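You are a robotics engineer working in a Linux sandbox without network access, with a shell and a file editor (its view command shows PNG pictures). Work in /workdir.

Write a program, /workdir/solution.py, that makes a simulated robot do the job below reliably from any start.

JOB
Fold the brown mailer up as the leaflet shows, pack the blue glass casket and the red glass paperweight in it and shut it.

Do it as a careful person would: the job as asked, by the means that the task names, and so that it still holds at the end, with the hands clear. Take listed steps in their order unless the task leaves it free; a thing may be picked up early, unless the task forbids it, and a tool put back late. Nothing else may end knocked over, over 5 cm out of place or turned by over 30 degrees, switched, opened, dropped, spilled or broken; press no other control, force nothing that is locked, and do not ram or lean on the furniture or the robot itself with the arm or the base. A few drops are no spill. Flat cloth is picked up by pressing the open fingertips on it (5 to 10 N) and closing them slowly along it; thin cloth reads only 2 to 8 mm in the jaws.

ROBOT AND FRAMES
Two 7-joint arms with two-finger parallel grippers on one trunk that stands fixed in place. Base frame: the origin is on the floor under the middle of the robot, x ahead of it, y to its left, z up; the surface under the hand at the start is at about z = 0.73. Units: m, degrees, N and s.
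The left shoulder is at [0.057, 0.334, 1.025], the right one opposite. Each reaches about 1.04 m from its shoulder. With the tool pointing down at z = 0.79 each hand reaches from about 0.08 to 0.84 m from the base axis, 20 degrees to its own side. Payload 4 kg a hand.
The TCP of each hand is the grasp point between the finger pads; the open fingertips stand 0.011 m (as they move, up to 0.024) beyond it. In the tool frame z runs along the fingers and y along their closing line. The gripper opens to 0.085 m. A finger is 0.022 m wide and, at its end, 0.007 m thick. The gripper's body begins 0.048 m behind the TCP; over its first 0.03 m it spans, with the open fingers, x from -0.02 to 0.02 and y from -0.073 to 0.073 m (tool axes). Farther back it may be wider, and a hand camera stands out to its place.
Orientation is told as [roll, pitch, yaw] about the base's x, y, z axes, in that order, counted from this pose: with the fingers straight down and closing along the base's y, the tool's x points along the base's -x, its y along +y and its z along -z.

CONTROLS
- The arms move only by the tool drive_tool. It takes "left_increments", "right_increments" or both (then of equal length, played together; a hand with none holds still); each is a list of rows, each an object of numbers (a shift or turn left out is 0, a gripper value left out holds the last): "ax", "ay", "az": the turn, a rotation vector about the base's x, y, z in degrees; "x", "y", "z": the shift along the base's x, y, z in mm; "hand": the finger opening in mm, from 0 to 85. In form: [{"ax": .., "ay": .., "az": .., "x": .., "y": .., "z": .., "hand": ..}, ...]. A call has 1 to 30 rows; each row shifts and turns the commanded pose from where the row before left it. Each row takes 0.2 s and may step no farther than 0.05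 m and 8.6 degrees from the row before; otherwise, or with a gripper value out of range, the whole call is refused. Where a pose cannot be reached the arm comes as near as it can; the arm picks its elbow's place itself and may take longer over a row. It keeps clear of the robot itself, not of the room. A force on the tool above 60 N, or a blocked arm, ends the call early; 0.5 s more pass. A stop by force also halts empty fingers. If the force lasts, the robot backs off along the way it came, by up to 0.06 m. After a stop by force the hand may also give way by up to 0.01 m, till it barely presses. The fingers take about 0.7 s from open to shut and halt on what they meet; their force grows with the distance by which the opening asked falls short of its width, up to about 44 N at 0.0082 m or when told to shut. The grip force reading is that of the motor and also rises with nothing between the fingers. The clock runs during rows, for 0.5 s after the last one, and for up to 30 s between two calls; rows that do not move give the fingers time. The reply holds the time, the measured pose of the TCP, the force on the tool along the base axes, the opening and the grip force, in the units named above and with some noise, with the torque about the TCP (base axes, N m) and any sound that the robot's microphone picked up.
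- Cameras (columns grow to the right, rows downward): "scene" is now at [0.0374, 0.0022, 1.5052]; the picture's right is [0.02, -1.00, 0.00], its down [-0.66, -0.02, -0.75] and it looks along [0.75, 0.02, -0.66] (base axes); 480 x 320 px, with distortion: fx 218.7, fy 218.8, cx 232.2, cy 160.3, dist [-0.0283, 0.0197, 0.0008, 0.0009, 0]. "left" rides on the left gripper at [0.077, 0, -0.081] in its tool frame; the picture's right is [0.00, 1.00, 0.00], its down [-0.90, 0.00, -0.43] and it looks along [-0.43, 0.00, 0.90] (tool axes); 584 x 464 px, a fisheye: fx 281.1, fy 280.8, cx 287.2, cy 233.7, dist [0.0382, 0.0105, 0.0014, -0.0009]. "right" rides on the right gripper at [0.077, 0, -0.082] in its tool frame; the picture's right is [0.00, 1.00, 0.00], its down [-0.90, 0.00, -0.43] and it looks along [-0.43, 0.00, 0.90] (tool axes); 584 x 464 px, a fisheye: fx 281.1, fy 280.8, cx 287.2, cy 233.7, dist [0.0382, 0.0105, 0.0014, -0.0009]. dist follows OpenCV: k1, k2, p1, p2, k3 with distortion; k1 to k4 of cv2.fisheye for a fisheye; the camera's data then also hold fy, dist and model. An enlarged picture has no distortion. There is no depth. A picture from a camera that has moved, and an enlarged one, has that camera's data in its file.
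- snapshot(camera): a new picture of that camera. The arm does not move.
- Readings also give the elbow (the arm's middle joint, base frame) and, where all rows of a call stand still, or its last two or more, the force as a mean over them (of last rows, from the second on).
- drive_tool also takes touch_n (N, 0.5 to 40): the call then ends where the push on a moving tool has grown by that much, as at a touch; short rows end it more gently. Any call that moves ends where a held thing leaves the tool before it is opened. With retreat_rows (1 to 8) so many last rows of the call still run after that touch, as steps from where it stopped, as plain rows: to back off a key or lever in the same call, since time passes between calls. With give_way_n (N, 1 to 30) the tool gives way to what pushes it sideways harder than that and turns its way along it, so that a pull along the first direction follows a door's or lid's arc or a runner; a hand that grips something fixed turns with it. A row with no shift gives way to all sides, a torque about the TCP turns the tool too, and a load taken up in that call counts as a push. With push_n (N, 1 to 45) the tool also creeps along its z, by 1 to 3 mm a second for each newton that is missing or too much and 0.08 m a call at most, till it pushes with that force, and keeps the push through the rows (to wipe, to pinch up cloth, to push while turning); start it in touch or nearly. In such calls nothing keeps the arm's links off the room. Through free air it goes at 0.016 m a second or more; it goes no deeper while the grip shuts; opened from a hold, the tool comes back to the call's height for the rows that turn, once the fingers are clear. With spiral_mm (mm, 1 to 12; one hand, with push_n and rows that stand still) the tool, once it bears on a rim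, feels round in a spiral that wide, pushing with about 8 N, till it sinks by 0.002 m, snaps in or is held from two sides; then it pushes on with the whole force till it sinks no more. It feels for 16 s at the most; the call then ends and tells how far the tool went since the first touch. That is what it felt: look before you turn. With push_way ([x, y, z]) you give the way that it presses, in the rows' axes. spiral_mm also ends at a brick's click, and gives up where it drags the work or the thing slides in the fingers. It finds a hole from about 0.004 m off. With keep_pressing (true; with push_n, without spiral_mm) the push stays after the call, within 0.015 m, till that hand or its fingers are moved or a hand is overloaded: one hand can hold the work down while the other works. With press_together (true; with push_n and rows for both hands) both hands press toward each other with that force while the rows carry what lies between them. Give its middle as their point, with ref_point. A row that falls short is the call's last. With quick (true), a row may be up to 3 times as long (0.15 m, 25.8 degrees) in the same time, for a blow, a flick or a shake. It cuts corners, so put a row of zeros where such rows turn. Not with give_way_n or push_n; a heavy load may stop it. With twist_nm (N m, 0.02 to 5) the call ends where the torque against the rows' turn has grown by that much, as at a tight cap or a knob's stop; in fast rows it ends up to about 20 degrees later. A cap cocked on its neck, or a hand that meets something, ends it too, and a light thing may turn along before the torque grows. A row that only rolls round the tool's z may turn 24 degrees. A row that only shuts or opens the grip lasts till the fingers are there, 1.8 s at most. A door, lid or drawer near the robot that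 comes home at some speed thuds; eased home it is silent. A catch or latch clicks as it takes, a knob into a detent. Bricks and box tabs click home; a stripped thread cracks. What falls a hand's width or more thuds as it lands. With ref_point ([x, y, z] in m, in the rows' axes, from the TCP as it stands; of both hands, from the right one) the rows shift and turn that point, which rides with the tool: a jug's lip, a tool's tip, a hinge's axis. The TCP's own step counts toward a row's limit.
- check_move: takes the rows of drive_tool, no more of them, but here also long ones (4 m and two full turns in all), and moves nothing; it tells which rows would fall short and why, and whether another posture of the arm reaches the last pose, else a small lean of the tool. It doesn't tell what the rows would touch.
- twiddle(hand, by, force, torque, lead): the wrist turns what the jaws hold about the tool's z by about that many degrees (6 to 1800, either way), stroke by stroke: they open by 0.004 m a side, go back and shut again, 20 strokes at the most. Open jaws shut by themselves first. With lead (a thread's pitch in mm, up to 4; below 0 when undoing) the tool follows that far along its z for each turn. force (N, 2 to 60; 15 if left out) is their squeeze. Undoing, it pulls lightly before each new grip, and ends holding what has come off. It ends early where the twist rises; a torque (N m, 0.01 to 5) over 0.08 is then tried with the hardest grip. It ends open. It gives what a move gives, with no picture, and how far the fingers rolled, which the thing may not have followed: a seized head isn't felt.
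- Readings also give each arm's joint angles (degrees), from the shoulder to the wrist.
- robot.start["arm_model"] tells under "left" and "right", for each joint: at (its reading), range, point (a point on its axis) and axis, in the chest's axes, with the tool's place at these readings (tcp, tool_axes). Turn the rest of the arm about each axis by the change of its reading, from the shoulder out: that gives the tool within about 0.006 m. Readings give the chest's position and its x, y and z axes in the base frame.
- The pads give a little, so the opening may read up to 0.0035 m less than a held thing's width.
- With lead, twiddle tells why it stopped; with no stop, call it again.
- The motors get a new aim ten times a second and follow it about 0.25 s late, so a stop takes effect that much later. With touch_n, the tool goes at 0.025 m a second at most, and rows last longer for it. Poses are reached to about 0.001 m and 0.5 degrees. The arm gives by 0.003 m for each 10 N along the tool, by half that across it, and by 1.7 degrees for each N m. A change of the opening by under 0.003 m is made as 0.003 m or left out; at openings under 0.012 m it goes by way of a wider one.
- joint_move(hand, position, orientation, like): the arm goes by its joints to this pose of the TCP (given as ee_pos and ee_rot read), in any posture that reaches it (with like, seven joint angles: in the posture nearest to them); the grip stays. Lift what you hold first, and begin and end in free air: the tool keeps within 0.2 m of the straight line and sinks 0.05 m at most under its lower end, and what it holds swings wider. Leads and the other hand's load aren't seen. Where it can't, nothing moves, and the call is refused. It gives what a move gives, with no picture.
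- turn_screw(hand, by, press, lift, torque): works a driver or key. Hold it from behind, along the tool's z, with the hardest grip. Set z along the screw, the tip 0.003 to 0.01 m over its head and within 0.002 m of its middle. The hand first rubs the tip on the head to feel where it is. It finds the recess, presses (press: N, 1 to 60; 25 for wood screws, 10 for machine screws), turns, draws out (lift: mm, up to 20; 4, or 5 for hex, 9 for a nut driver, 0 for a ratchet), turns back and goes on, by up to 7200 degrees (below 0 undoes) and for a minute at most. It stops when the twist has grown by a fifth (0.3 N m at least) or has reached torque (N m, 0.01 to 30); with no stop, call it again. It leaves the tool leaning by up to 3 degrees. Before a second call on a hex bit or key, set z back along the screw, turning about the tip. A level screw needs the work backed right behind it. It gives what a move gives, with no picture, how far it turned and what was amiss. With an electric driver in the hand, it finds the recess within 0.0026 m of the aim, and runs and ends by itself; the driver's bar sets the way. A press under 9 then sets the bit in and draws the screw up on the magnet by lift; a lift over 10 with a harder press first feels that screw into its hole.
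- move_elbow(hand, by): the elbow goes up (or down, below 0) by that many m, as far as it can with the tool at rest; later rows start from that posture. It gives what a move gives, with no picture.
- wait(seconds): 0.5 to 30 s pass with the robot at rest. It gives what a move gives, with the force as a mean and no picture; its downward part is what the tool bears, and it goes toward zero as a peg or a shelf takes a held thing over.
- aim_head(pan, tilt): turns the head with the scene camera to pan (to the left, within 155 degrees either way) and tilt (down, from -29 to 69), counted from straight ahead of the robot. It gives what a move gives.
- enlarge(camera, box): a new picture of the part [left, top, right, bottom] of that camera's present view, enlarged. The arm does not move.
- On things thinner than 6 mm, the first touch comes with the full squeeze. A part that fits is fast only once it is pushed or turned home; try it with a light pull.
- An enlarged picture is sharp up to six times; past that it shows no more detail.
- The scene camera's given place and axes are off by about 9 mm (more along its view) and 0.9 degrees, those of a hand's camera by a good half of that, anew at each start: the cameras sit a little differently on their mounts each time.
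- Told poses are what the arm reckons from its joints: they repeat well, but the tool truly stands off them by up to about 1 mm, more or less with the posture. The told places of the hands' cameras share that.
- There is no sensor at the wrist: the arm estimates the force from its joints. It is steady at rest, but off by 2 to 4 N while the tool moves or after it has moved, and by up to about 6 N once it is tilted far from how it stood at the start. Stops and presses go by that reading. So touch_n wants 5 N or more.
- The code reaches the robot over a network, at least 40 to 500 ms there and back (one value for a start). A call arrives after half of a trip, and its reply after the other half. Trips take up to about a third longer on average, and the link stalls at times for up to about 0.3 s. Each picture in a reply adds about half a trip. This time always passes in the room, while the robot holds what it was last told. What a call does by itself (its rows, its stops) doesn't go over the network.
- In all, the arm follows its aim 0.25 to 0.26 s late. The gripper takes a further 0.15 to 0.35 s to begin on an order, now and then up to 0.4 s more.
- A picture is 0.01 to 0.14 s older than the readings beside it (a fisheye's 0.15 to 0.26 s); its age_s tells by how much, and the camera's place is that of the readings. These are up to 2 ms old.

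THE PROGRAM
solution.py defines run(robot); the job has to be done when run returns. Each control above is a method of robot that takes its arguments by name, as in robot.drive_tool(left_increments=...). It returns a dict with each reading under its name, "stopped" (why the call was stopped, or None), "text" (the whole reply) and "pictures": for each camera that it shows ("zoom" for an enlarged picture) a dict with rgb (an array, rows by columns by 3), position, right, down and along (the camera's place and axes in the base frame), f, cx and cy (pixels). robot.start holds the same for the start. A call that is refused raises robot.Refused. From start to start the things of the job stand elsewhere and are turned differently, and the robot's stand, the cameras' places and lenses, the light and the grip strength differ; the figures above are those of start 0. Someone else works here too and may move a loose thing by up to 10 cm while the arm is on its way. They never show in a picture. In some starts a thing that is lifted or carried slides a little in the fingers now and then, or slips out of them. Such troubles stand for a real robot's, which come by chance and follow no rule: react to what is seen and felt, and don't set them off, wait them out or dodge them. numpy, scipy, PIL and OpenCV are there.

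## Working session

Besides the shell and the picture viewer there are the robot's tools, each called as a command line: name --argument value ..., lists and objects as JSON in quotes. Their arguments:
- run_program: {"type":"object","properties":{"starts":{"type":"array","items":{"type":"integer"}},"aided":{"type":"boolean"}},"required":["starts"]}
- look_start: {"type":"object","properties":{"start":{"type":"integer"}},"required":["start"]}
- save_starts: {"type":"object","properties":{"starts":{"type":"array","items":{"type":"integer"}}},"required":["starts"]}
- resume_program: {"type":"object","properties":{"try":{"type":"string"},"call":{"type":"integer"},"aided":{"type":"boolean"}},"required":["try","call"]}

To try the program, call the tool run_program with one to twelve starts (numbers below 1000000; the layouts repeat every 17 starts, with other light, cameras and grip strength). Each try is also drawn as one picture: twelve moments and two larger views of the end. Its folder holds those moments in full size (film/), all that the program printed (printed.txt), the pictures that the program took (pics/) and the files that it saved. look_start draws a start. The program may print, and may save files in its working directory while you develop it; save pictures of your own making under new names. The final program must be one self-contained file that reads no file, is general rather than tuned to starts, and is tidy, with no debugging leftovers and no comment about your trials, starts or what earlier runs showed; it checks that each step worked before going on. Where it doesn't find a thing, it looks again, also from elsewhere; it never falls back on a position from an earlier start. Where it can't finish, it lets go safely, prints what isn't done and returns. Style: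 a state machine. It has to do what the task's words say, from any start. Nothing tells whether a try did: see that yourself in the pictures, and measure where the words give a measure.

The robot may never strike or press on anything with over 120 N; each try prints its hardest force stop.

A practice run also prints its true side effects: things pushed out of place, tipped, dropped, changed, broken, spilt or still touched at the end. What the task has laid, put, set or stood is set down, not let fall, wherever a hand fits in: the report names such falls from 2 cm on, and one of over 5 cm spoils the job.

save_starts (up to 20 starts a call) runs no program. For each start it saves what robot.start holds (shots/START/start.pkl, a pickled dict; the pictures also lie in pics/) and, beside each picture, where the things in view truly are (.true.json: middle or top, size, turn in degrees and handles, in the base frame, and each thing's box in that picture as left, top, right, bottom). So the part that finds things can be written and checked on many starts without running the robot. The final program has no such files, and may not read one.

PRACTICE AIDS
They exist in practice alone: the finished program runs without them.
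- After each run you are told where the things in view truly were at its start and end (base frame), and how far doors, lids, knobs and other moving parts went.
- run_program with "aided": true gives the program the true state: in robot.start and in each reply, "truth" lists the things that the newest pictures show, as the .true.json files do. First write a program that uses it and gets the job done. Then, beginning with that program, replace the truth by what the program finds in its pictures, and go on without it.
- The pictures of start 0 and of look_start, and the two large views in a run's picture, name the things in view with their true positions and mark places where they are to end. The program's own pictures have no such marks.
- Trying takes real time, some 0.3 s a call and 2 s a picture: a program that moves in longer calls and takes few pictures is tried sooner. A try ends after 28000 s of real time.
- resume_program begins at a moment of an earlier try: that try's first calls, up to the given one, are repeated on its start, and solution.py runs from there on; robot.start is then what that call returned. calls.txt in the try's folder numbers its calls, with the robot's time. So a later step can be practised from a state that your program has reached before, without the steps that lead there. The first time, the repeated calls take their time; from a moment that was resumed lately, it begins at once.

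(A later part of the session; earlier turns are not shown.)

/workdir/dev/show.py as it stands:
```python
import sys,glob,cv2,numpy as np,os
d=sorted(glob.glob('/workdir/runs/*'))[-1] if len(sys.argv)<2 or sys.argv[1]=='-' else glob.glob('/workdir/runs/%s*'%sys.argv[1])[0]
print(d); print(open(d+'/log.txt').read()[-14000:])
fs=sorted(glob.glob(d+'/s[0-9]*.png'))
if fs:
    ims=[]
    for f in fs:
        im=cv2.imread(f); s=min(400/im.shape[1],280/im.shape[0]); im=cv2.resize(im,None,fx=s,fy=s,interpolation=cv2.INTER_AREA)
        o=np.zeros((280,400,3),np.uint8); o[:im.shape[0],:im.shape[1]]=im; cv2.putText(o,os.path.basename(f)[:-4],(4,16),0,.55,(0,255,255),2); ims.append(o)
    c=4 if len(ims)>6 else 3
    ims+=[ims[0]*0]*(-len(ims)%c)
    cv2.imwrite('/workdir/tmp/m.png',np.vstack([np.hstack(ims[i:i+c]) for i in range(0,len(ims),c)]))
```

resume_program --try "030_start5" --call 116 --aided true

```text
start 5: the program ran to its end; ended at 401 s after 32 calls; force stops 0; side effects: none; picture: runs/031_start5/film.png
truly, at the start (base frame, m): brown mailer middle [0.465, 0.213, 0.731], turned -93.0 degrees; blue glass casket middle [0.581, -0.246, 0.752], turned -134.0 degrees; brown mailer inside top [0.469, 0.213, 0.733], turned -93.0 degrees; red glass paperweight middle [0.513, -0.166, 0.75], turned 124.0 degrees; brown mailer left back ear middle [0.561, 0.318, 0.731], turned to 0.0 degrees (shut 90.0, open 0.0); brown mailer left wall top middle [0.475, 0.373, 0.731], turned to 0.0 degrees (shut 90.0, open 0.0); brown mailer left lid wing middle [0.65, 0.304, 0.731], turned to 0.0 degrees (shut 90.0, open 0.0); brown mailer left inner wall middle [0.477, 0.409, 0.731], turned to 0.0 degrees (shut 90.0, open 0.0); brown mailer left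 outer wall middle [0.473, 0.335, 0.731], turned to -0.0 degrees (shut 90.0, open 0.0); brown mailer back wall middle [0.556, 0.208, 0.731], turned to -0.0 degrees (shut 90.0, open 0.0); brown mailer lid middle [0.645, 0.202, 0.731], turned to -0.0 degrees (shut 90.0, open 0.0); brown mailer left front ear middle [0.383, 0.328, 0.731], turned to -0.0 degrees (shut 90.0, open 0.0); brown mailer tuck flap middle [0.729, 0.197, 0.731], turned to -0.0 degrees (shut 90.0, open 0.0); brown mailer right inner wall middle [0.454, 0.017, 0.731], turned to 0.0 degrees (shut 90.0, open 0.0); order board middle [0.552, -0.212, 0.735], turned -140.0 degrees; brown mailer front wall middle [0.375, 0.218, 0.731], turned to 0.0 degrees (shut 90.0, open 0.0)
truly, at the end (base frame, m): brown mailer middle [0.451, 0.203, 0.731], turned -96.0 degrees; blue glass casket middle [0.581, -0.246, 0.752], turned -134.0 degrees; brown mailer inside top [0.455, 0.203, 0.733], turned -96.0 degrees; red glass paperweight middle [0.513, -0.166, 0.75], turned 124.0 degrees; brown mailer left inner wall middle [0.47, 0.399, 0.732], turned to -0.0 degrees (shut 90.0, open 0.0); brown mailer right wall top middle [0.438, 0.073, 0.789], turned to 20.7 degrees (shut 90.0, open 0.0); brown mailer right inner wall middle [0.44, 0.098, 0.813], turned to 68.4 degrees (shut 90.0, open 0.0); brown mailer left wall top middle [0.466, 0.362, 0.732], turned to -0.0 degrees (shut 90.0, open 0.0); brown mailer left lid wing middle [0.53, 0.294, 0.854], turned to 32.7 degrees (shut 90.0, open 0.0); brown mailer left front ear middle [0.421, 0.293, 0.768], turned to 86.7 degrees (shut 90.0, open 0.0); brown mailer left outer wall middle [0.463, 0.325, 0.732], turned to 0.1 degrees (shut 90.0, open 0.0); brown mailer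 right lid wing middle [0.524, 0.093, 0.851], turned to 0.2 degrees (shut 90.0, open 0.0); brown mailer left back ear middle [0.498, 0.286, 0.769], turned to 85.6 degrees (shut 90.0, open 0.0); brown mailer right outer wall middle [0.44, 0.094, 0.758], turned to 52.1 degrees (shut 90.0, open 0.0); brown mailer right front ear middle [0.404, 0.12, 0.768], turned to 84.6 degrees (shut 90.0, open 0.0); brown mailer right back ear middle [0.481, 0.112, 0.769], turned to 84.5 degrees (shut 90.0, open 0.0)
truly, parts that move: brown mailer left back ear turns from 90 (shut) to 0 (open) degrees: 0 at the start, -14.1 to 146.4 on the way, 85.6 at the end; brown mailer left wall top turns from 90 (shut) to 0 (open) degrees: 0 at the start, -0.1 to 0 on the way, -0 at the end; brown mailer left lid wing turns from 90 (shut) to 0 (open) degrees: 0 at the start, 0 to 65.3 on the way, 32.7 at the end; brown mailer left inner wall turns from 90 (shut) to 0 (open) degrees: 0 at the start, 0 to 0 on the way, -0 at the end; brown mailer left outer wall turns from 90 (shut) to 0 (open) degrees: -0 at the start, -0 to 0.3 on the way, 0.1 at the end; brown mailer back wall turns from 90 (shut) to 0 (open) degrees: -0 at the start, -0 to 142.9 on the way, 77.1 at the end; brown mailer lid turns from 90 (shut) to 0 (open) degrees: -0 at the start, -0 to 3.5 on the way, 0.3 at the end; brown mailer left front ear turns from 90 (shut) to 0 (open) degrees: -0 at the start, -15.7 to 148 on the way, 86.7 at the end
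```

```bash
cd /workdir; cat > dev/s.sh <<'EOF'
#!/bin/bash
cd /workdir; python3 dev/show.py ${2:--} | sed 's/| r F[^]]*]//; s/| l F[^]]*]//; s/ [a-z]*=-\?[01]\b//g; s/   */ /g' | cut -c1-${W:-190} | tail -n +${1:-2}
EOF
chmod +x dev/s.sh; dev/s.sh
```

```text
to hold t=332 | l tip[-37. 3.3 9.5] F[-0.5 -0.7 1. ] bw=75 fw=79 lbe=86 lfe=87 llw=33 rbe=84 rfe=85 M[0. 0. 1.] -96 0
hold t=335 | l tip[-36.9 3.5 4.3] F[-1.4 -5.9 26.1] bw=75 fw=79 lbe=86 lfe=87 llw=33 rbe=84 rfe=85 M[0. 0. 1.] -96 0
brace t=337 | l tip[-36.9 3.5 4.2] F[-2.5 0. 25.9] bw=75 fw=79 lbe=86 lfe=87 llw=33 rbe=84 rfe=85 M[0. 0. 1.] -96 0
down t=343 | r tip[250.2 -0.1 2.7] F[ 0.7 -0. -0.6] bw=75 fw=79 lbe=86 lfe=87 llw=33 rfe=85 M[0. 0. 1.] -96 0
pry t=346 | r tip[226.6 -0.2 43. ] F[10.1 -4. 4.7] ERR[ 6.1 -0.1 1.9] bw=75 fw=79 lbe=86 lfe=87 llw=33 rfe=85 riw=22 rwt=14 M[0. 0. 1.] -96 0
again t=349 | r tip[248.2 -0.4 0.5] F[ 0.6 -1.2 0.6] bw=75 fw=79 lbe=86 lfe=87 llw=33 rfe=85 riw=5 M[0. 0. 1.] -96 0
45 t=352 | r tip[218.6 0.4 38.8] F[ 3.9 -1.2 1.8] bw=75 fw=79 lbe=86 lfe=87 llw=33 rfe=85 riw=34 rwt=14 M[-1. -0.1 1. ] -96 0
up27 t=354 | r tip[179.1 0.5 86.4] F[ 1.2 -1.8 0.9] bw=75 fw=79 lbe=86 lfe=87 rbe=84 rfe=85 riw=40 row=25 rwt=14 M[-1. -0.1 1. ] -96 0
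up65 t=357 | r tip[106.2 1.3 112.7] F[ 0.9 -0.6 1.6] bw=75 fw=79 lbe=86 lfe=87 rbe=84 rfe=85 riw=38 row=67 rwt=11 M[-1. -0.1 1. ] -96 0
up91 t=359 | r tip[40.1 2.6 94.5] F[ 1.4 -2.4 1.3] bw=75 fw=78 lbe=86 lfe=87 rbe=101 rfe=105 riw=47 row=93 rwt=18 M[-1. -0.1 1. ] -96 0
dwell t=365 bw=75 fw=78 lbe=86 lfe=87 rbe=101 rfe=105 riw=47 row=93 rwt=18 M[-1. -0.1 1. ] -96 0
off t=368 | r tip[197.9 1.3 131.4] F[-1.1 -1.8 -0.1] bw=75 fw=78 lbe=86 lfe=87 llw=33 rbe=85 rfe=85 riw=25 rwt=7 M[-1. -0.1 1. ] -96 0
 bw=75 fw=78 lbe=86 lfe=87 llw=33 rbe=85 rfe=85 riw=25 rwt=7 M[-1. -0.1 1. ] -96 0
over t=378 | r tip[65.2 1.8 65. ] F[ 2. -1.2 2.3] bw=75 fw=78 lbe=86 lfe=87 rbe=100 rfe=103 riw=62 row=93 rwt=23 M[0. 0. 1.] -96 0
t105 t=379 | r tip[63.4 1.5 57.3] F[ 0.1 -0.6 2.4] bw=75 fw=78 lbe=86 lfe=87 rbe=95 rfe=96 riw=78 row=92 rwt=23 M[0. 0. 1.] -96 0
t120 t=381 | r tip[65.8 1.3 49.1] F[ 0.1 -2.1 3.2] bw=75 fw=78 lbe=86 lfe=87 rbe=92 rfe=93 riw=94 row=91 rwt=22 M[0. 0. 1.] -96 0
t135 t=382 | r tip[69.4 1.2 41.9] F[ 1.7 -0.9 3.2] bw=75 fw=78 lbe=86 lfe=87 rbe=91 rfe=90 riw=111 row=90 rwt=21 M[0. 0. 1.] -96 0
t148 t=383 | r tip[73.3 2. 39.3] F[ 0.9 -0.3 3. ] bw=75 fw=78 lbe=86 lfe=87 rbe=90 rfe=90 riw=123 row=90 rwt=20 M[0. 0. 1.] -96 0
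t160 t=384 | r tip[74.7 1.9 38.5] F[-0.8 -0.5 5.2] ERR[-3.2 -0.1 3.6] bw=75 fw=78 lbe=86 lfe=87 rbe=90 rfe=90 riw=123 row=90 rwt=24 M[0. 0. 1.] -96 0
t170 t=386 | r tip[75.9 1.7 38. ] F[-4.2 -0.4 5.4] ERR[-5.2 -0.4 4.8] bw=76 fw=78 lbe=86 lfe=87 rbe=90 rfe=90 riw=120 row=90 rwt=32 M[0. 0. 1.] -96 0
shut t=388 | r tip[77.2 1.5 37.5] F[-8.5 1.6 4.1] ERR[-7.4 -0.6 5.7] bw=76 fw=78 lbe=86 lfe=87 rbe=89 rfe=89 riw=117 row=90 rwt=38 M[0. 0. 1.] -96 0
w 0.0259
dwell t=390 bw=77 fw=78 lbe=86 lfe=87 rbe=89 rfe=89 riw=116 row=90 rwt=41 M[0. 0. 1.] -96 0
open t=393 | r tip[ 84.5 -32.2 115.8] F[-0.9 0.3 1.1] bw=77 fw=78 lbe=86 lfe=87 rbe=85 rfe=85 riw=68 row=52 rwt=21 M[ 1.1 -0.9 1. ] -96 0
out t=400 | l tip[-245.6 -52.4 150.6] F[-0.3 -0.6 1.5] lbe=86 lfe=87 llw=33 rbe=84 rfe=85 riw=68 row=52 rwt=21 M[ 1.1 -0.9 1. ] -96 0
 lbe=86 lfe=87 llw=33 rbe=84 rfe=85 riw=68 row=52 rwt=21 M[ 1.1 -0.9 1. ] -96 0
```

```bash
cd /workdir; ls dev; wc -l dev/*.py
```

```text
card.py
e1.py
e10.py
e11.py
e12.py
e13.py
e14.py
e2.py
e3.py
e4.py
e5.py
e6.py
e7.py
e8.py
e9.py
geo.py
kin.py
lib.py
mk.sh
mock.py
ops.py
ops_old.py
s.sh
show.py
t1.py
   27 dev/card.py
   24 dev/e1.py
   36 dev/e10.py
   15 dev/e11.py
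    5 dev/e12.py
    5 dev/e13.py
    7 dev/e14.py
   10 dev/e2.py
   21 dev/e3.py
   33 dev/e4.py
   37 dev/e5.py
   24 dev/e6.py
   28 dev/e7.py
   21 dev/e8.py
   27 dev/e9.py
   56 dev/geo.py
   26 dev/kin.py
  131 dev/lib.py
   69 dev/mock.py
  144 dev/ops.py
   87 dev/ops_old.py
   12 dev/show.py
   11 dev/t1.py
  856 total
```

```bash
cd /workdir/dev; cat lib.py card.py; cat mk.sh s.sh
```

```text
import numpy as np, cv2, pickle
from scipy.spatial.transform import Rotation as Rot
np.set_printoptions(precision=1,suppress=True,linewidth=200)
R0=np.diag([-1.,1,-1])
def rpy(a): return Rot.from_euler('xyz',a,degrees=True).as_matrix()@R0
def torpy(R): return Rot.from_matrix(R@R0).as_euler('xyz',degrees=True)
def rot(axis,deg):
    a=np.array(axis,float); return Rot.from_rotvec(a/np.linalg.norm(a)*np.radians(deg)).as_matrix()
def unit(v): v=np.array(v,float); return v/np.linalg.norm(v)
def axes(z,x):
    z=unit(z); x=np.array(x,float); x=unit(x-z*(x@z)); return np.c_[x,np.cross(z,x),z]
def ext(w): # fingertip beyond TCP (mm) at opening w (mm)
    return 11+ (np.sqrt(57.1**2-(w/2-5.5)**2)-np.sqrt(57.1**2-37.0**2))
LOG=open('log.txt','w')
def say(*a,**k): print(*a,file=LOG,flush=True,**k)
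def ARMS():
    st=pickle.load(open('/workdir/shots/5/start.pkl','rb')); return {h:Arm(st,h) for h in('left','right')}
class Bot:
    def __init__(s,robot):
        s.r=robot; s.arm={h:Arm(robot.start,h) for h in('left','right')} if 'arm_model' in robot.start else ARMS(); s.last=robot.start; s.cmd={}; s.w={}; s.T={}; s.n=0; s.ang={}
        for h in('left','right'): s.sync(h); s.w[h]=s.last[h+'_gripper_width']*1000
        s.note(robot.start)
    def note(s,r):
        if 'left_ee_pos' in r: s.last=r
        s.fresh={}
        for t in r.get('truth') or []: s.T[t['name'].replace('brown mailer ','')]=t; s.fresh[t['name'].replace('brown mailer ','')]=t
        return r
    def meas(s,h): return np.array(s.last[h+'_ee_pos'])*1000, rpy(s.last[h+'_ee_rot'])
    def sync(s,h): s.cmd[h]=s.meas(h)
    def frame(s):
        m=s.T['brown mailer']; s.M=rot([0,0,1],m['yaw']); s.O=np.array(m['centre'])*1000; s.O[2]=730
    def W(s,p): return s.O+s.M@np.array(p,float)
    def tcp(s,tip,R,w):
        R=s.M@R; return s.W(tip)-R[:,2]*ext(w),R,w
    def tip(s,h):
        p,R=s.meas(h); return s.M.T@(p+R[:,2]*ext(s.last[h+'_gripper_width']*1000)-s.O)
    def force(s,h): return s.M.T@np.array(s.last[h+'_ft_force'])
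    def go(s,left=None,right=None,step=20,turn=7,tag='',**kw):
        """left/right: list of (tip, R, w) in mailer frame; equal length if both"""
        if hasattr(type(s.r),'check'): s.r.check(s,tag,left=left,right=right)
        paths={h:[s.tcp(*q[:3]) for q in p] for h,p in(('left',left),('right',right)) if p}
        n=max(len(p) for p in paths.values()); rows={h:[] for h in paths}
        for i in range(n):
            d={}
            for h,p in paths.items():
                q=p[min(i,len(p)-1)]; d[h]=(q[0]-s.cmd[h][0],Rot.from_matrix(q[1]@s.cmd[h][1].T).as_rotvec(degrees=True),s.w[h],q[2]); s.cmd[h]=q[:2]; s.w[h]=q[2]
            k=int(max(1,*[np.ceil(max(np.linalg.norm(a)/step,np.linalg.norm(b)/turn)) for a,b,_,_ in d.values()]))
            for h,(a,b,w0,w1) in d.items():
                for j in range(k):
                    row=dict(zip(('x','y','z','ax','ay','az'),map(float,np.r_[a,b]/k)))
                    if abs(w1-w0)>.5: row['hand']=float(np.clip(w1,0,85))
                    rows[h].append(row)
        N=len(next(iter(rows.values())))
        for i in range(0,N,30):
            r=s.note(s.r.drive_tool(**{h+'_increments':v[i:i+30] for h,v in rows.items()},**kw))
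            if r['stopped'] or 'out of reach' in r['text']:
                for h in rows: s.sync(h)
                if 'out of reach' in r['text']: s.log(tag,list(rows)); say(s.last['left_joint angles'],s.last['right_joint angles']); raise SystemError('reach')
                if r['stopped'] and 'touch_n' not in kw: s.log(tag,list(rows)); raise SystemError('stop')
                break
        s.log(tag,list(rows)); return r
    def route(s,h,goal,n=8):
        '''poses (mailer frame) from the present one to goal, spinning the way joint 7 allows'''
        p0,R0_=s.cmd[h]; p1,R1,w=s.tcp(*goal[:3]); ax=np.cross(R0_[:,2],R1[:,2]); sw=ax/(np.linalg.norm(ax)+1e-9)*np.arccos(np.clip(R0_[:,2]@R1[:,2],-1,1))
        D=(Rot.from_rotvec(sw).as_matrix()@R0_).T@R1; tw=np.degrees(np.arctan2(D[1,0],D[0,0]))
        mk=lambda tw:[(p0+(p1-p0)*t,Rot.from_rotvec(sw*t).as_matrix()@R0_@rot([0,0,1],tw*t)) for t in np.arange(1,n+1)/n]
        def wound(tw):
            q=s.last[h+'_joint angles']
            for p,R in mk(tw): q,ok=s.arm[h].ik(q,p,R,spin=True)
            return abs(q[6])
        if wound(tw)>150: tw=min((tw,tw-360*np.sign(tw)),key=wound)
        return [(s.M.T@(p+R[:,2]*ext(w)-s.O),s.M.T@R,w) for p,R in mk(tw)]
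    def fly(s,**goals):
        s.go(**{h:s.route(h,g) for h,g in goals.items()},step=45,turn=8.4)
    def press(s,h,n=12,rows=5):
        r=s.note(s.r.drive_tool(**{h+'_increments':[{'x':0}]*rows},push_n=n,push_way=[0,0,-1],keep_pressing=True)); s.sync(h); s.log('press',[h])
    def jm(s,h,tip,R,w=None,like=None):
        p,Rw,_=s.tcp(tip,R,s.w[h] if w is None else w)
        kw={} if like is None else {'like':list(like)}
        r=s.note(s.r.joint_move(hand=h,position=list(p/1000),orientation=list(torpy(Rw)),**kw)); s.cmd[h]=(p,Rw); s.log('jm',[h]); say('   ',s.last[h+'_joint angles']); return r
    def log(s,tag,hs):
        o='%-10s t=%.0f'%(tag,s.last['time_s'])
        for h in('left','right'):
            if h not in hs:
                if np.linalg.norm(s.force(h))>8: o+=' | %s F%s'%(h[0],s.force(h))
                continue
            e=s.meas(h)[0]-s.cmd[h][0]
            o+=' | %s tip%s F%s'%(h[0],s.tip(h),s.force(h))+(' ERR%s'%(s.M.T@e) if np.linalg.norm(e)>4 else '')
        if s.last['stopped']: o+=' STOP '+str(s.last['stopped'])[8:200]
        extra=[l for l in s.last['text'].split('\n') if not l.startswith(('time_s','left_','right_','chest','head','left joints','right joints','stopped in','stops so far'))]
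        if not tag and not extra and not s.last['stopped']: return
        say(o,*extra,end='')
        s.angles()
    def angles(s):
        sh=lambda n:''.join(w[0] for w in n.split()) if ' ' in n else n
        m=s.fresh.get('brown mailer')
        if s.fresh: say('      ',' '.join('%s=%.0f'%(sh(n),t['now']) for n,t in sorted(s.fresh.items()) if 'now' in t and abs(t['now'])>.4), '' if m is None else 'M%s %.0f %s'%(s.M.T@(np.array(m['centre'])*1000-s.O),m['yaw'],m['tilt']))
    def pix(s,p,P):
        d=P/1000-p['position']; return p['f']*(d@p['right'])/(d@p['along'])+p['cx'],p['f']*(d@p['down'])/(d@p['along'])+p['cy']
    def shot(s,name,at=(0,0,30),half=45):
        if not hasattr(s,'scene'): s.scene=s.note(s.r.snapshot(camera='scene'))['pictures']['scene']
        x,y=s.pix(s.scene,s.W(at)); x=np.clip(x,half*1.5,480-half*1.5); y=np.clip(y,half,320-half)
        r=s.note(s.r.enlarge(camera='scene',box=[int(x-half*1.5),int(y-half),int(x+half*1.5),int(y+half)]))
        s.n+=1; cv2.imwrite('s%02d_%s.png'%(s.n,name),r['pictures']['zoom']['rgb'][:,:,::-1]); s.angles()
    def snap(s,cam,name):
        r=s.note(s.r.snapshot(camera=cam)); s.n+=1; p=r['pictures'][cam]
        cv2.imwrite('s%02d_%s.png'%(s.n,name),p['rgb'][:,:,::-1]); s.angles(); return p
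    def pry(s,h,way,n=6,ups=(0,0,0,0,0,1,1,1,2,2,2,3,3,3)):
        r=s.note(s.r.drive_tool(**{h+'_increments':[{'z':u} for u in ups]},push_n=n,push_way=list(s.M@np.array(way,float)))); s.sync(h); s.log('pry',[h])
def cs(a): return np.cos(np.radians(a)),np.sin(np.radians(a))
def hold(b,h,at,R,n=25,w=0,z=14):
    P=lambda z:([at[0],at[1],z],R,w)
    b.go(**{h:[P(z)]},step=30)
    b.go(**{h:[P(-3)]},step=2,touch_n=7)
    z=b.tip(h)[2]; f0=b.force(h)[2]; d=n/6
    for i in range(3):
        b.go(**{h:[P(z-d)]*2},step=2,tag='hold%.1f'%d)
        f=b.force(h)[2]
        if abs(f-n)<4: break
        d*=np.clip(n/max(f,1),.5,1.8)
SH={'left':np.array([57,334,1025.]),'right':np.array([57,-334,1025.])}
HOME={'left':([420,420,1000],[-13,20,0,90,0,70,0]),'right':([420,-320,1000],[-3,20,0,90,0,70,0])}
def home(b,h):
    p,like=HOME[h]; R=axes([0,0,-1],[1,0,0])
    r=b.note(b.r.joint_move(hand=h,position=list(np.array(p)/1000),orientation=list(torpy(R)),like=like)); b.cmd[h]=(np.array(p,float),R); b.log('home',[h]); say('   ',b.last[h+'_joint angles'])
def lean(h,tip,lim=690):
    d=SH[h]-tip; d[2]=0; d=unit(d)
    for a in range(0,60,2):
        c,s=cs(a); z=-(d*s+np.array([0,0,c]))
        if np.linalg.norm(tip-z*333-SH[h])<lim: break
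    return z
def _mirror(pts): return [(-u,v) for u,v in pts[::-1]]
def _sym(half): return half+_mirror(half)
def _card():
    """panel name -> (parent, hinge point, direction away from the hinge, outline), flat, in the mailer frame"""
    P={'base':(None,None,None,_sym([(88.3,-56.5),(88.3,56.5)])),
       'front':('base',(0,-56.5),(0,-1),_sym([(3,-114),(9,-118),(11,-124.5),(85,-124.5),(85,-56.5)])),
       'back':('base',(0,56.5),(0,1),_sym([(85,56.5),(85,124.6)])),
       'lid':('back',(0,124.6),(0,1),_sym([(77,124.6),(77,234.4)])),
       'tuck':('lid',(0,234.4),(0,1),_sym([(72,234.4),(72,273),(69,284),(61,292),(50,295)]))}
    ear=[(85,58.8),(133,58.8),(137,63),(137,106),(113,120),(85,121.5)]
    for s,n in((1,'R'),(-1,'L')):
        m=lambda pts:[(s*u,v) for u,v in pts]
        P['bear'+n]=('back',(s*85,0),(s,0),m(ear))
        P['fear'+n]=('front',(s*85,0),(s,0),m([(u,-v) for u,v in ear]))
        P['wing'+n]=('lid',(s*77,0),(s,0),m([(77,127),(89,127.5),(100,131),(113,141),(125,155),(135,172),(135,207),(77,227)]))
        P['outer'+n]=('base',(s*88.3,0),(s,0),m([(88.3,-56.5),(96,-58),(156.3,-58),(156.3,58),(96,58),(88.3,56.5)]))
        P['top'+n]=('outer'+n,(s*156.3,0),(s,0),m([(156.3,-54),(163,-54),(163,54),(156.3,54)]))
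        P['inner'+n]=('top'+n,(s*163,0),(s,0),m([(163,-53.5),(229,-51),(229,-41),(231.5,-39),(231.5,-21),(229,-19),(229,19),(231.5,21),(231.5,39),(229,41),(229,51),(163,53.5)]))
    return P
CARD=_card()
def placed(ang):
    """panel name -> (rotation, shift) that takes the flat panel to its place at these fold angles"""
    T={'base':(np.eye(3),np.zeros(3))}
    for n,(par,o,d,_) in CARD.items():
        if par:
            Q=rot([d[1],-d[0],0],ang.get(n,0)); o=np.r_[o,1.5]; A,t=T[par]; T[n]=(A@Q,A@(o-Q@o)+t)
    return T
#!/bin/bash
cd /workdir/dev; cat kin.py lib.py card.py $(for a in "$@"; do echo $a.py; done) > /workdir/solution.py; python3 -m py_compile /workdir/solution.py
python3 /workdir/dev/mock.py 2>&1 | tail -${N:-25}
#!/bin/bash
cd /workdir; python3 dev/show.py ${2:--} | sed 's/| r F[^]]*]//; s/| l F[^]]*]//; s/ [a-z]*=-\?[01]\b//g; s/   */ /g' | cut -c1-${W:-190} | tail -n +${1:-2}
```

```bash
cd /workdir/dev; cat ops.py; cat e13.py e14.py
```

```text
HAND={1:'right',-1:'left'}; SIDE={'right':1,'left':-1}; LR={1:'R',-1:'L'}
DOWN=[0,0,-1]; UP=[0,0,1]
def tilted(az,lean,cam):
    """hand whose wrist lies toward azimuth az (deg from +u), leaning by lean; camera toward cam"""
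    c,s=cs(lean); ca,sa=cs(az); return axes([-s*ca,-s*sa,-c],cam)
def mirror(s,R): D=np.diag([s,1,1.]); return D@R@np.diag([1.,s,1])
def low(R): return 11*abs(R[2,0])+7*abs(R[2,1])
def on(panel,uv,ang,R,gap=0):
    """closed fingertips against the outer face of a panel at its flat coordinates uv"""
    A,t=placed(ang)[panel]; n=-A[:,2]; p=A@np.r_[uv,0.]+t+n*gap+R[:,:2]@([10,5]*np.tanh(5*n@R[:,:2]))
    p[2]=max(p[2],low(R)+1); return p,R,0,ang
def shift(pose,d): return (np.array(pose[0])+d,)+tuple(pose[1:])
def park(b,*hs,z=260):
    """straight up, then aside"""
    up={};to={}
    for h in hs:
        t=b.tip(h); R=b.M.T@b.cmd[h][1]
        up[h]=[([t[0],t[1],max(z,t[2])],R,b.w[h])]
        p=np.array([430,b.O[1]-SIDE[h]*290,730+z]); to[h]=[(b.M.T@(p-b.O),b.M.T@axes(DOWN,[1,0,0]),b.w[h])]
    b.go(**up,step=45,tag='up'); b.fly(**{h:to[h][0] for h in hs})
def hold(b,h,at,R,n=26,z=200,brace=(0,0),w=0,via=(0,0)):
    P=lambda z,d=(0,0):([at[0]+d[0],at[1]+d[1],z+low(R)],R,w)
    b.fly(**{h:P(z,via)}); b.go(**{h:[P(70,np.array(via)*.3),P(30),P(6)]},step=45,tag='to hold')
    b.note(b.r.drive_tool(**{h+'_increments':[{'x':0}]*8},push_n=n,push_way=DOWN,keep_pressing=True)); b.sync(h); b.log('hold',[h])
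    rebrace(b,h,brace,n)
def rebrace(b,h,brace,n=26):
    d=b.M@np.r_[(b.force(h)[:2]-brace)/1.3,0]/3
    b.note(b.r.drive_tool(**{h+'_increments':[{'x':d[0],'y':d[1]}]*3+[{'x':0}]*3},push_n=n,push_way=DOWN,keep_pressing=True)); b.sync(h); b.log('brace',[h]); b.frame()
def unhold(b,h):
    t=b.tip(h); R=b.M.T@b.meas(h)[1]; b.sync(h)
    for i in range(3):
        r=b.note(b.r.drive_tool(**{h+'_increments':[{'z':10}]*3}))
        if not r['stopped']: break
    b.sync(h)
class Flap:
    """finger poses for a flap of length r whose hinge is at point o (on the table), lying out along unit vector d"""
    def __init__(s,name,o,d,r,cam): s.name=name; s.o=np.r_[o,0.]; s.d=np.r_[d,0.]; s.r=r; s.cam=cam
    def nose(s,out,z,lean=0):
        """leading bottom corner of the finger at (out, z); lean>0: hand leans over the flap"""
        c,sn=cs(lean); R=axes(s.d*sn+[0,0,-c],s.d*s.cam)
        return s.o+s.d*(out+11*c)+[0,0,z+11*sn],R,0
    def at(s,a,bite,lap=0,lean=0):
        c,sn=cs(a)
        if a<=90: p=s.nose(s.r*c+1.5*sn-bite*c**.5,-.5+s.r*sn-lap,lean)
        else: p=s.nose((s.r-lap)*c+1.5*sn,1.5+(s.r-lap)*sn-1.5*c,lean)
        return p+({s.name:a},)
def dwell(b,t=7): b.note(b.r.wait(seconds=t)); b.log('dwell',[])
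def MOCK(b): return 'solve' in dir(type(b.r))
def pry(b,h,F,z=200):
    r=F.r
    b.fly(**{h:F.nose(r+10,z,10)}); b.go(**{h:[F.nose(r+10,20,10),F.nose(r+10,-1,10)]},step=40,turn=8.4,tag='down')
    b.go(**{h:[F.nose(r-1,-1,10)]+[F.at(a,9,0,10) for a in (0,2,5,9,14,20,27,35)]},step=8,tag='pry')
    b.go(**{h:[F.nose(r+8,r*.55,10),F.nose(r+8,0)]},step=15,tag='again')
    b.go(**{h:[F.nose(r-2,0)]+[F.at(a,6,10) for a in (9,14,20,27,35,45)]},step=8,tag='45')
def wing_set(b,to=62):
    b.frame(); F=Flap('wingL',(-77,190),(-1,0),58,1)
    hold(b,'right',(25,188),tilted(-40,28,[.6,.8,0]),brace=(4,0))
    pry(b,'left',F)
    b.go(left=[F.at(55,5,10),F.at(to,4,11)],step=8,tag='set'); dwell(b,4)
    b.go(left=[F.at(50,2,10),F.at(35,-4,5),F.nose(70,70)],step=15,tag='off'); b.ang['wingL']=35
    unhold(b,'right'); b.go(left=[F.nose(150,130)],step=45)
def wing(a,g,r,w):
    ang={'back':a,'wingL':g}; A,t=placed(ang)['wingL']
    return A@[-77-r,188,1.5]+t,axes(A[:,0],A[:,1]),w,ang
def back_up(b):
    hold(b,'right',(5,-15),tilted(-45,27,[-.5,-1,0]),z=90,brace=(0,-2))
    b.fly(left=shift(wing(0,35,110,34),[0,0,30])); b.go(left=[wing(0,35,75,34),wing(0,35,50,34),wing(0,35,35,22)],step=15,tag='round')
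    b.go(left=[wing(0,35,33,0)]*5,tag='pinch')
    for a in (20,45,70,96): b.go(left=[swing(x) for x in np.linspace(max(a-25,0),a,6)[1:]],step=15,tag='to%d'%a)
    dwell(b,3)
    b.go(left=[wing(96,g,33,0) for g in (10,0,-14)],tag='unbend'); dwell(b,3)
    b.go(left=[wing(a,g,33,0) for a,g in ((85,-5),(75,5),(65,10),(54,10))]+[wing(54,10,33,34)]*4+[wing(52,10,90,34)],step=20,tag='back'); b.ang.update(back=48,wingL=8)
    b.fly(left=([-230,-60,150],tilted(180,10,[0,1,0]),0))
    unhold(b,'right'); b.go(right=[([60,-20,110],b.M.T@b.cmd['right'][1],0)],step=40)
def front_up(b):
    hold(b,'right',(18,16),tilted(-15,25,[0,1,0]),z=110,brace=(0,4),via=(70,-30))
    F=Flap('front',(-42,-56.5),(0,-1),68,-1); pry(b,'left',F,z=130)
    b.go(left=[F.at(55,5,10),F.at(65,5,11),F.at(77,5,13),F.at(90,0,16)],step=8,tag='90'); dwell(b,2)
    b.go(left=[F.at(75,0,16),F.at(55,0,14),F.nose(55,100),shift(F.nose(55,130),[-170,0,0])],step=25,tag='off'); b.ang['front']=50
    unhold(b,'right'); b.go(right=[([60,0,110],b.M.T@b.cmd['right'][1],0)],step=40)
def swing(a): return wing(a,np.interp(a,[25,95],[35,25]),33,0)
def behind(a):
    f=lambda v:np.interp(a,[45,70,95,120,150],v)
    return on('back',(-62,f([122,118,114,112,110])),{'back':a,'wingL':8},tilted(f([168,162,160,163,170]),f([64,61,58,52,48]),UP))
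def walls_set(b,over=150):
    hold(b,'right',(165,0),tilted(0,25,[1,0,0]),z=110,w=66,brace=(0,-2))
    p=behind(38)[:3]; b.fly(left=shift(p,[-140,0,50])); b.go(left=[shift(p,[-120,0,25])]*2+[shift(p,[-60,0,0]),p,behind(50)],step=25,tag='behind')
    for a in (75,95,115,135,over): b.go(left=[behind(a-15),behind(a-10),behind(a-5),behind(a)],step=15,tag='to%d'%a)
    dwell(b)
    b.go(left=[behind(a) for a in (135,120,105,90,75)],step=20,tag='back'); b.ang['back']=86
    p=shift(behind(75),[-110,5,30]); b.go(left=[p[:3],(p[0]+[-40,-60,60],tilted(180,20,[1,0,0]),0)],step=40,tag='off')
    rebrace(b,'right',(0,2))
    F=Flap('front',(30,-56.5),(0,-1),68,-1); at=lambda a:F.at(a,0,16,np.interp(a,[90,140],[0,-16]))
    b.fly(left=shift(F.nose(70,130),[-150,0,0])); b.go(left=[F.nose(70,110),F.nose(62,42)],step=40,tag='down')
    for a in (90,120,147): b.go(left=[at(a-24),at(a-12),at(a)],step=10,tag='to%d'%a)
    dwell(b)
    b.go(left=[at(a) for a in (135,120,105,90,75)]+[F.nose(35,90)],step=12,tag='off'); b.ang['front']=87
    unhold(b,'right'); park(b,'left','right',z=200)
def ear(s,k,e,walls=86):
    """s: side, k: 1 back, -1 front"""
    f=lambda v:np.interp(e,[0,45,90,150],v); name=('bear' if k>0 else 'fear')+LR[s]
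    R=mirror(s*-1,tilted(f([160,172,188,198] if k>0 else [186,182,178,174]),f([57,57,60,62] if k>0 else [57]*4),[0,1,0]))
    return on(name,(s*(85+f([36,36,36,38] if k>0 else [38,36,33,36])),k*83),{'back':walls,'front':walls,name:e},R)
def ear_in(b,s,k,over=150):
    h=HAND[s]; p=shift(ear(s,k,-5),[0,k*10,0])[:3]
    b.fly(**{h:shift(p,[s*55,0,70])}); b.go(**{h:[shift(p,[s*45,0,10]),p]},step=30,tag='to ear')
    for e in (45,90,over): b.go(**{h:[ear(s,k,x) for x in np.arange(e-(45 if e<100 else 60),e+1,15)]},step=10,tag='e%d'%e)
    dwell(b,6); b.ang[('bear' if k>0 else 'fear')+LR[s]]=86
    p=shift(ear(s,k,90),[s*18,0,0])[:3]; b.go(**{h:[ear(s,k,x) for x in(135,120,105,90)]+[p,shift(p,[s*75,0,20])]},step=25,tag='off')
def hold_in(b,s,brace=(0,0)):
    hold(b,HAND[s],(s*38,4),mirror(s,tilted(-25,14,[1,0,0])),z=130,brace=brace)
def out_of_box(b,h):
    unhold(b,h); R=b.M.T@b.cmd[h][1]; t=b.tip(h); b.go(**{h:[(t-R[:,2]*100,R,0),(t-R[:,2]*100+[SIDE[h]*190,-40,30],R,0)]},step=45,tag='out')
def ears(b):
    for s in(-1,1):
        hold_in(b,-s,brace=(-s*2,0))
        for k in(1,-1): ear_in(b,s,k)
        if s<0: b.fly(left=([-230,-60,150],tilted(180,10,[1,0,0]),0)); out_of_box(b,'right')
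def chain(s,a,t): n=LR[s]; return {'outer'+n:a,'top'+n:t/2,'inner'+n:t/2}
def side_up(b,s):
    h=HAND[s]; n=LR[s]; F=Flap('inner'+n,(s*160,0),(s,0),69,1)
    pry(b,h,F,z=130)
    def at(a,t,lap,L):
        ang=chain(s,a,t); A,o=placed(ang)['inner'+n]; R=mirror(s,rot([1,0,0],8*a/90)@tilted(0,L,[1,0,0])); c,sn=cs(a+t+L*0)
        if a+t+L<=95: e=A@[s*229,0,0]+o; return e+R[:,2]*lap+R[:,0]*9,R,0,ang
        return on('inner'+n,(s*(229-lap),0),ang,R)
    path=[(5,48,12,0),(15,50,14,0),(27,50,16,0),(40,48,18,3),(52,50,18,8),(65,52,18,12),(78,55,18,16),(91,58,18,20),(91,68,18,20)]
    for k in range(0,9,3): b.go(**{h:[at(*q) for q in path[k:k+3]]},step=10,tag='up%d'%path[k+2][0])
    dwell(b,5)
    back=[at(*q) for q in path[:4:-1]]+[at(45,35,18,12)]; b.go(**{h:back+[shift(back[-1],[s*40,0,30])[:3]]},step=20,tag='off'); b.ang.update(chain(s,52,32))
def straddle(s,a,t,r,L,w=None):
    """inner finger's pad edge on the inner wall, r from its crease; the outer finger on the outer wall unless w is given"""
    n=LR[s]; ang=chain(s,a,t); A,o=placed(ang)['inner'+n]; I=A@[s*(163+r),0,0]+o
    R=rot([0,1,0],s*L)@rot([1,0,0],22)@axes(DOWN,[0,1,0]); y=R[:,1]*np.sign(R[0,1])*s
    if w is None: w=(89.8-s*I[0])/abs(y[0])
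    return I+y*w/2+[0,2,4],R,w,ang
def roll(b,s):
    h=HAND[s]; P=lambda a,t,r,L,w=None:straddle(s,a,t,r,L,w)
    p=shift(P(45,28,45,30,64),[s*12,0,0]); b.fly(**{h:shift(p,[s*30,0,20])[:3]})
    b.go(**{h:[p[:3]]+[shift(P(a,t,45,30,64),[s*6,0,0]) for a,t in((55,35),(65,48),(75,60))]+[shift(P(85,75,45,30,64),[s*3,0,2]),P(90,90,45,30,64)]},step=10,tag='over')
    for t,r,L in((105,45,25),(120,45,20),(135,44,15),(148,43,10),(160,42,6),(170,42,3)):
        p=P(90,t,r,L); b.go(**{h:[p,p]},step=6,tag='t%d'%t)
    p=P(90,180,42,0); b.go(**{h:[(p[0],p[1],0)]*6},step=6,tag='shut'); say('w',b.last[h+'_gripper_width']); dwell(b,2)
    b.go(**{h:[(p[0],p[1],26)]*4+[(p[0]-p[1][:,2]*90,p[1],26)]},step=20,tag='open'); b.ang.update(chain(s,90,180))
def run(robot):
    b=Bot(robot); b.frame()
    for h in SH: home(b,h)
    wing_set(b); back_up(b); front_up(b); walls_set(b); b.shot('walls',(0,50,80),60)
    ears(b); b.fly(right=([260,-60,170],tilted(0,10,[0,1,0]),0)); out_of_box(b,'left'); b.shot('ears',(0,0,60),50)
def run(robot):
    b=Bot(robot); b.frame()
    if MOCK(b):
        for h in SH: home(b,h)
    b.w={'left':0,'right':0}; b.ang={'back':80,'front':80,'wingL':8,**{k+n:86 for k in('bear','fear') for n in 'LR'}}
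    hold_in(b,-1,brace=(-4,0)); side_up(b,1); b.shot('up',(60,0,60),45); roll(b,1)
    b.fly(right=([260,-60,170],tilted(0,10,[0,1,0]),0)); out_of_box(b,'left'); b.shot('rolled',(0,0,60),40)
```

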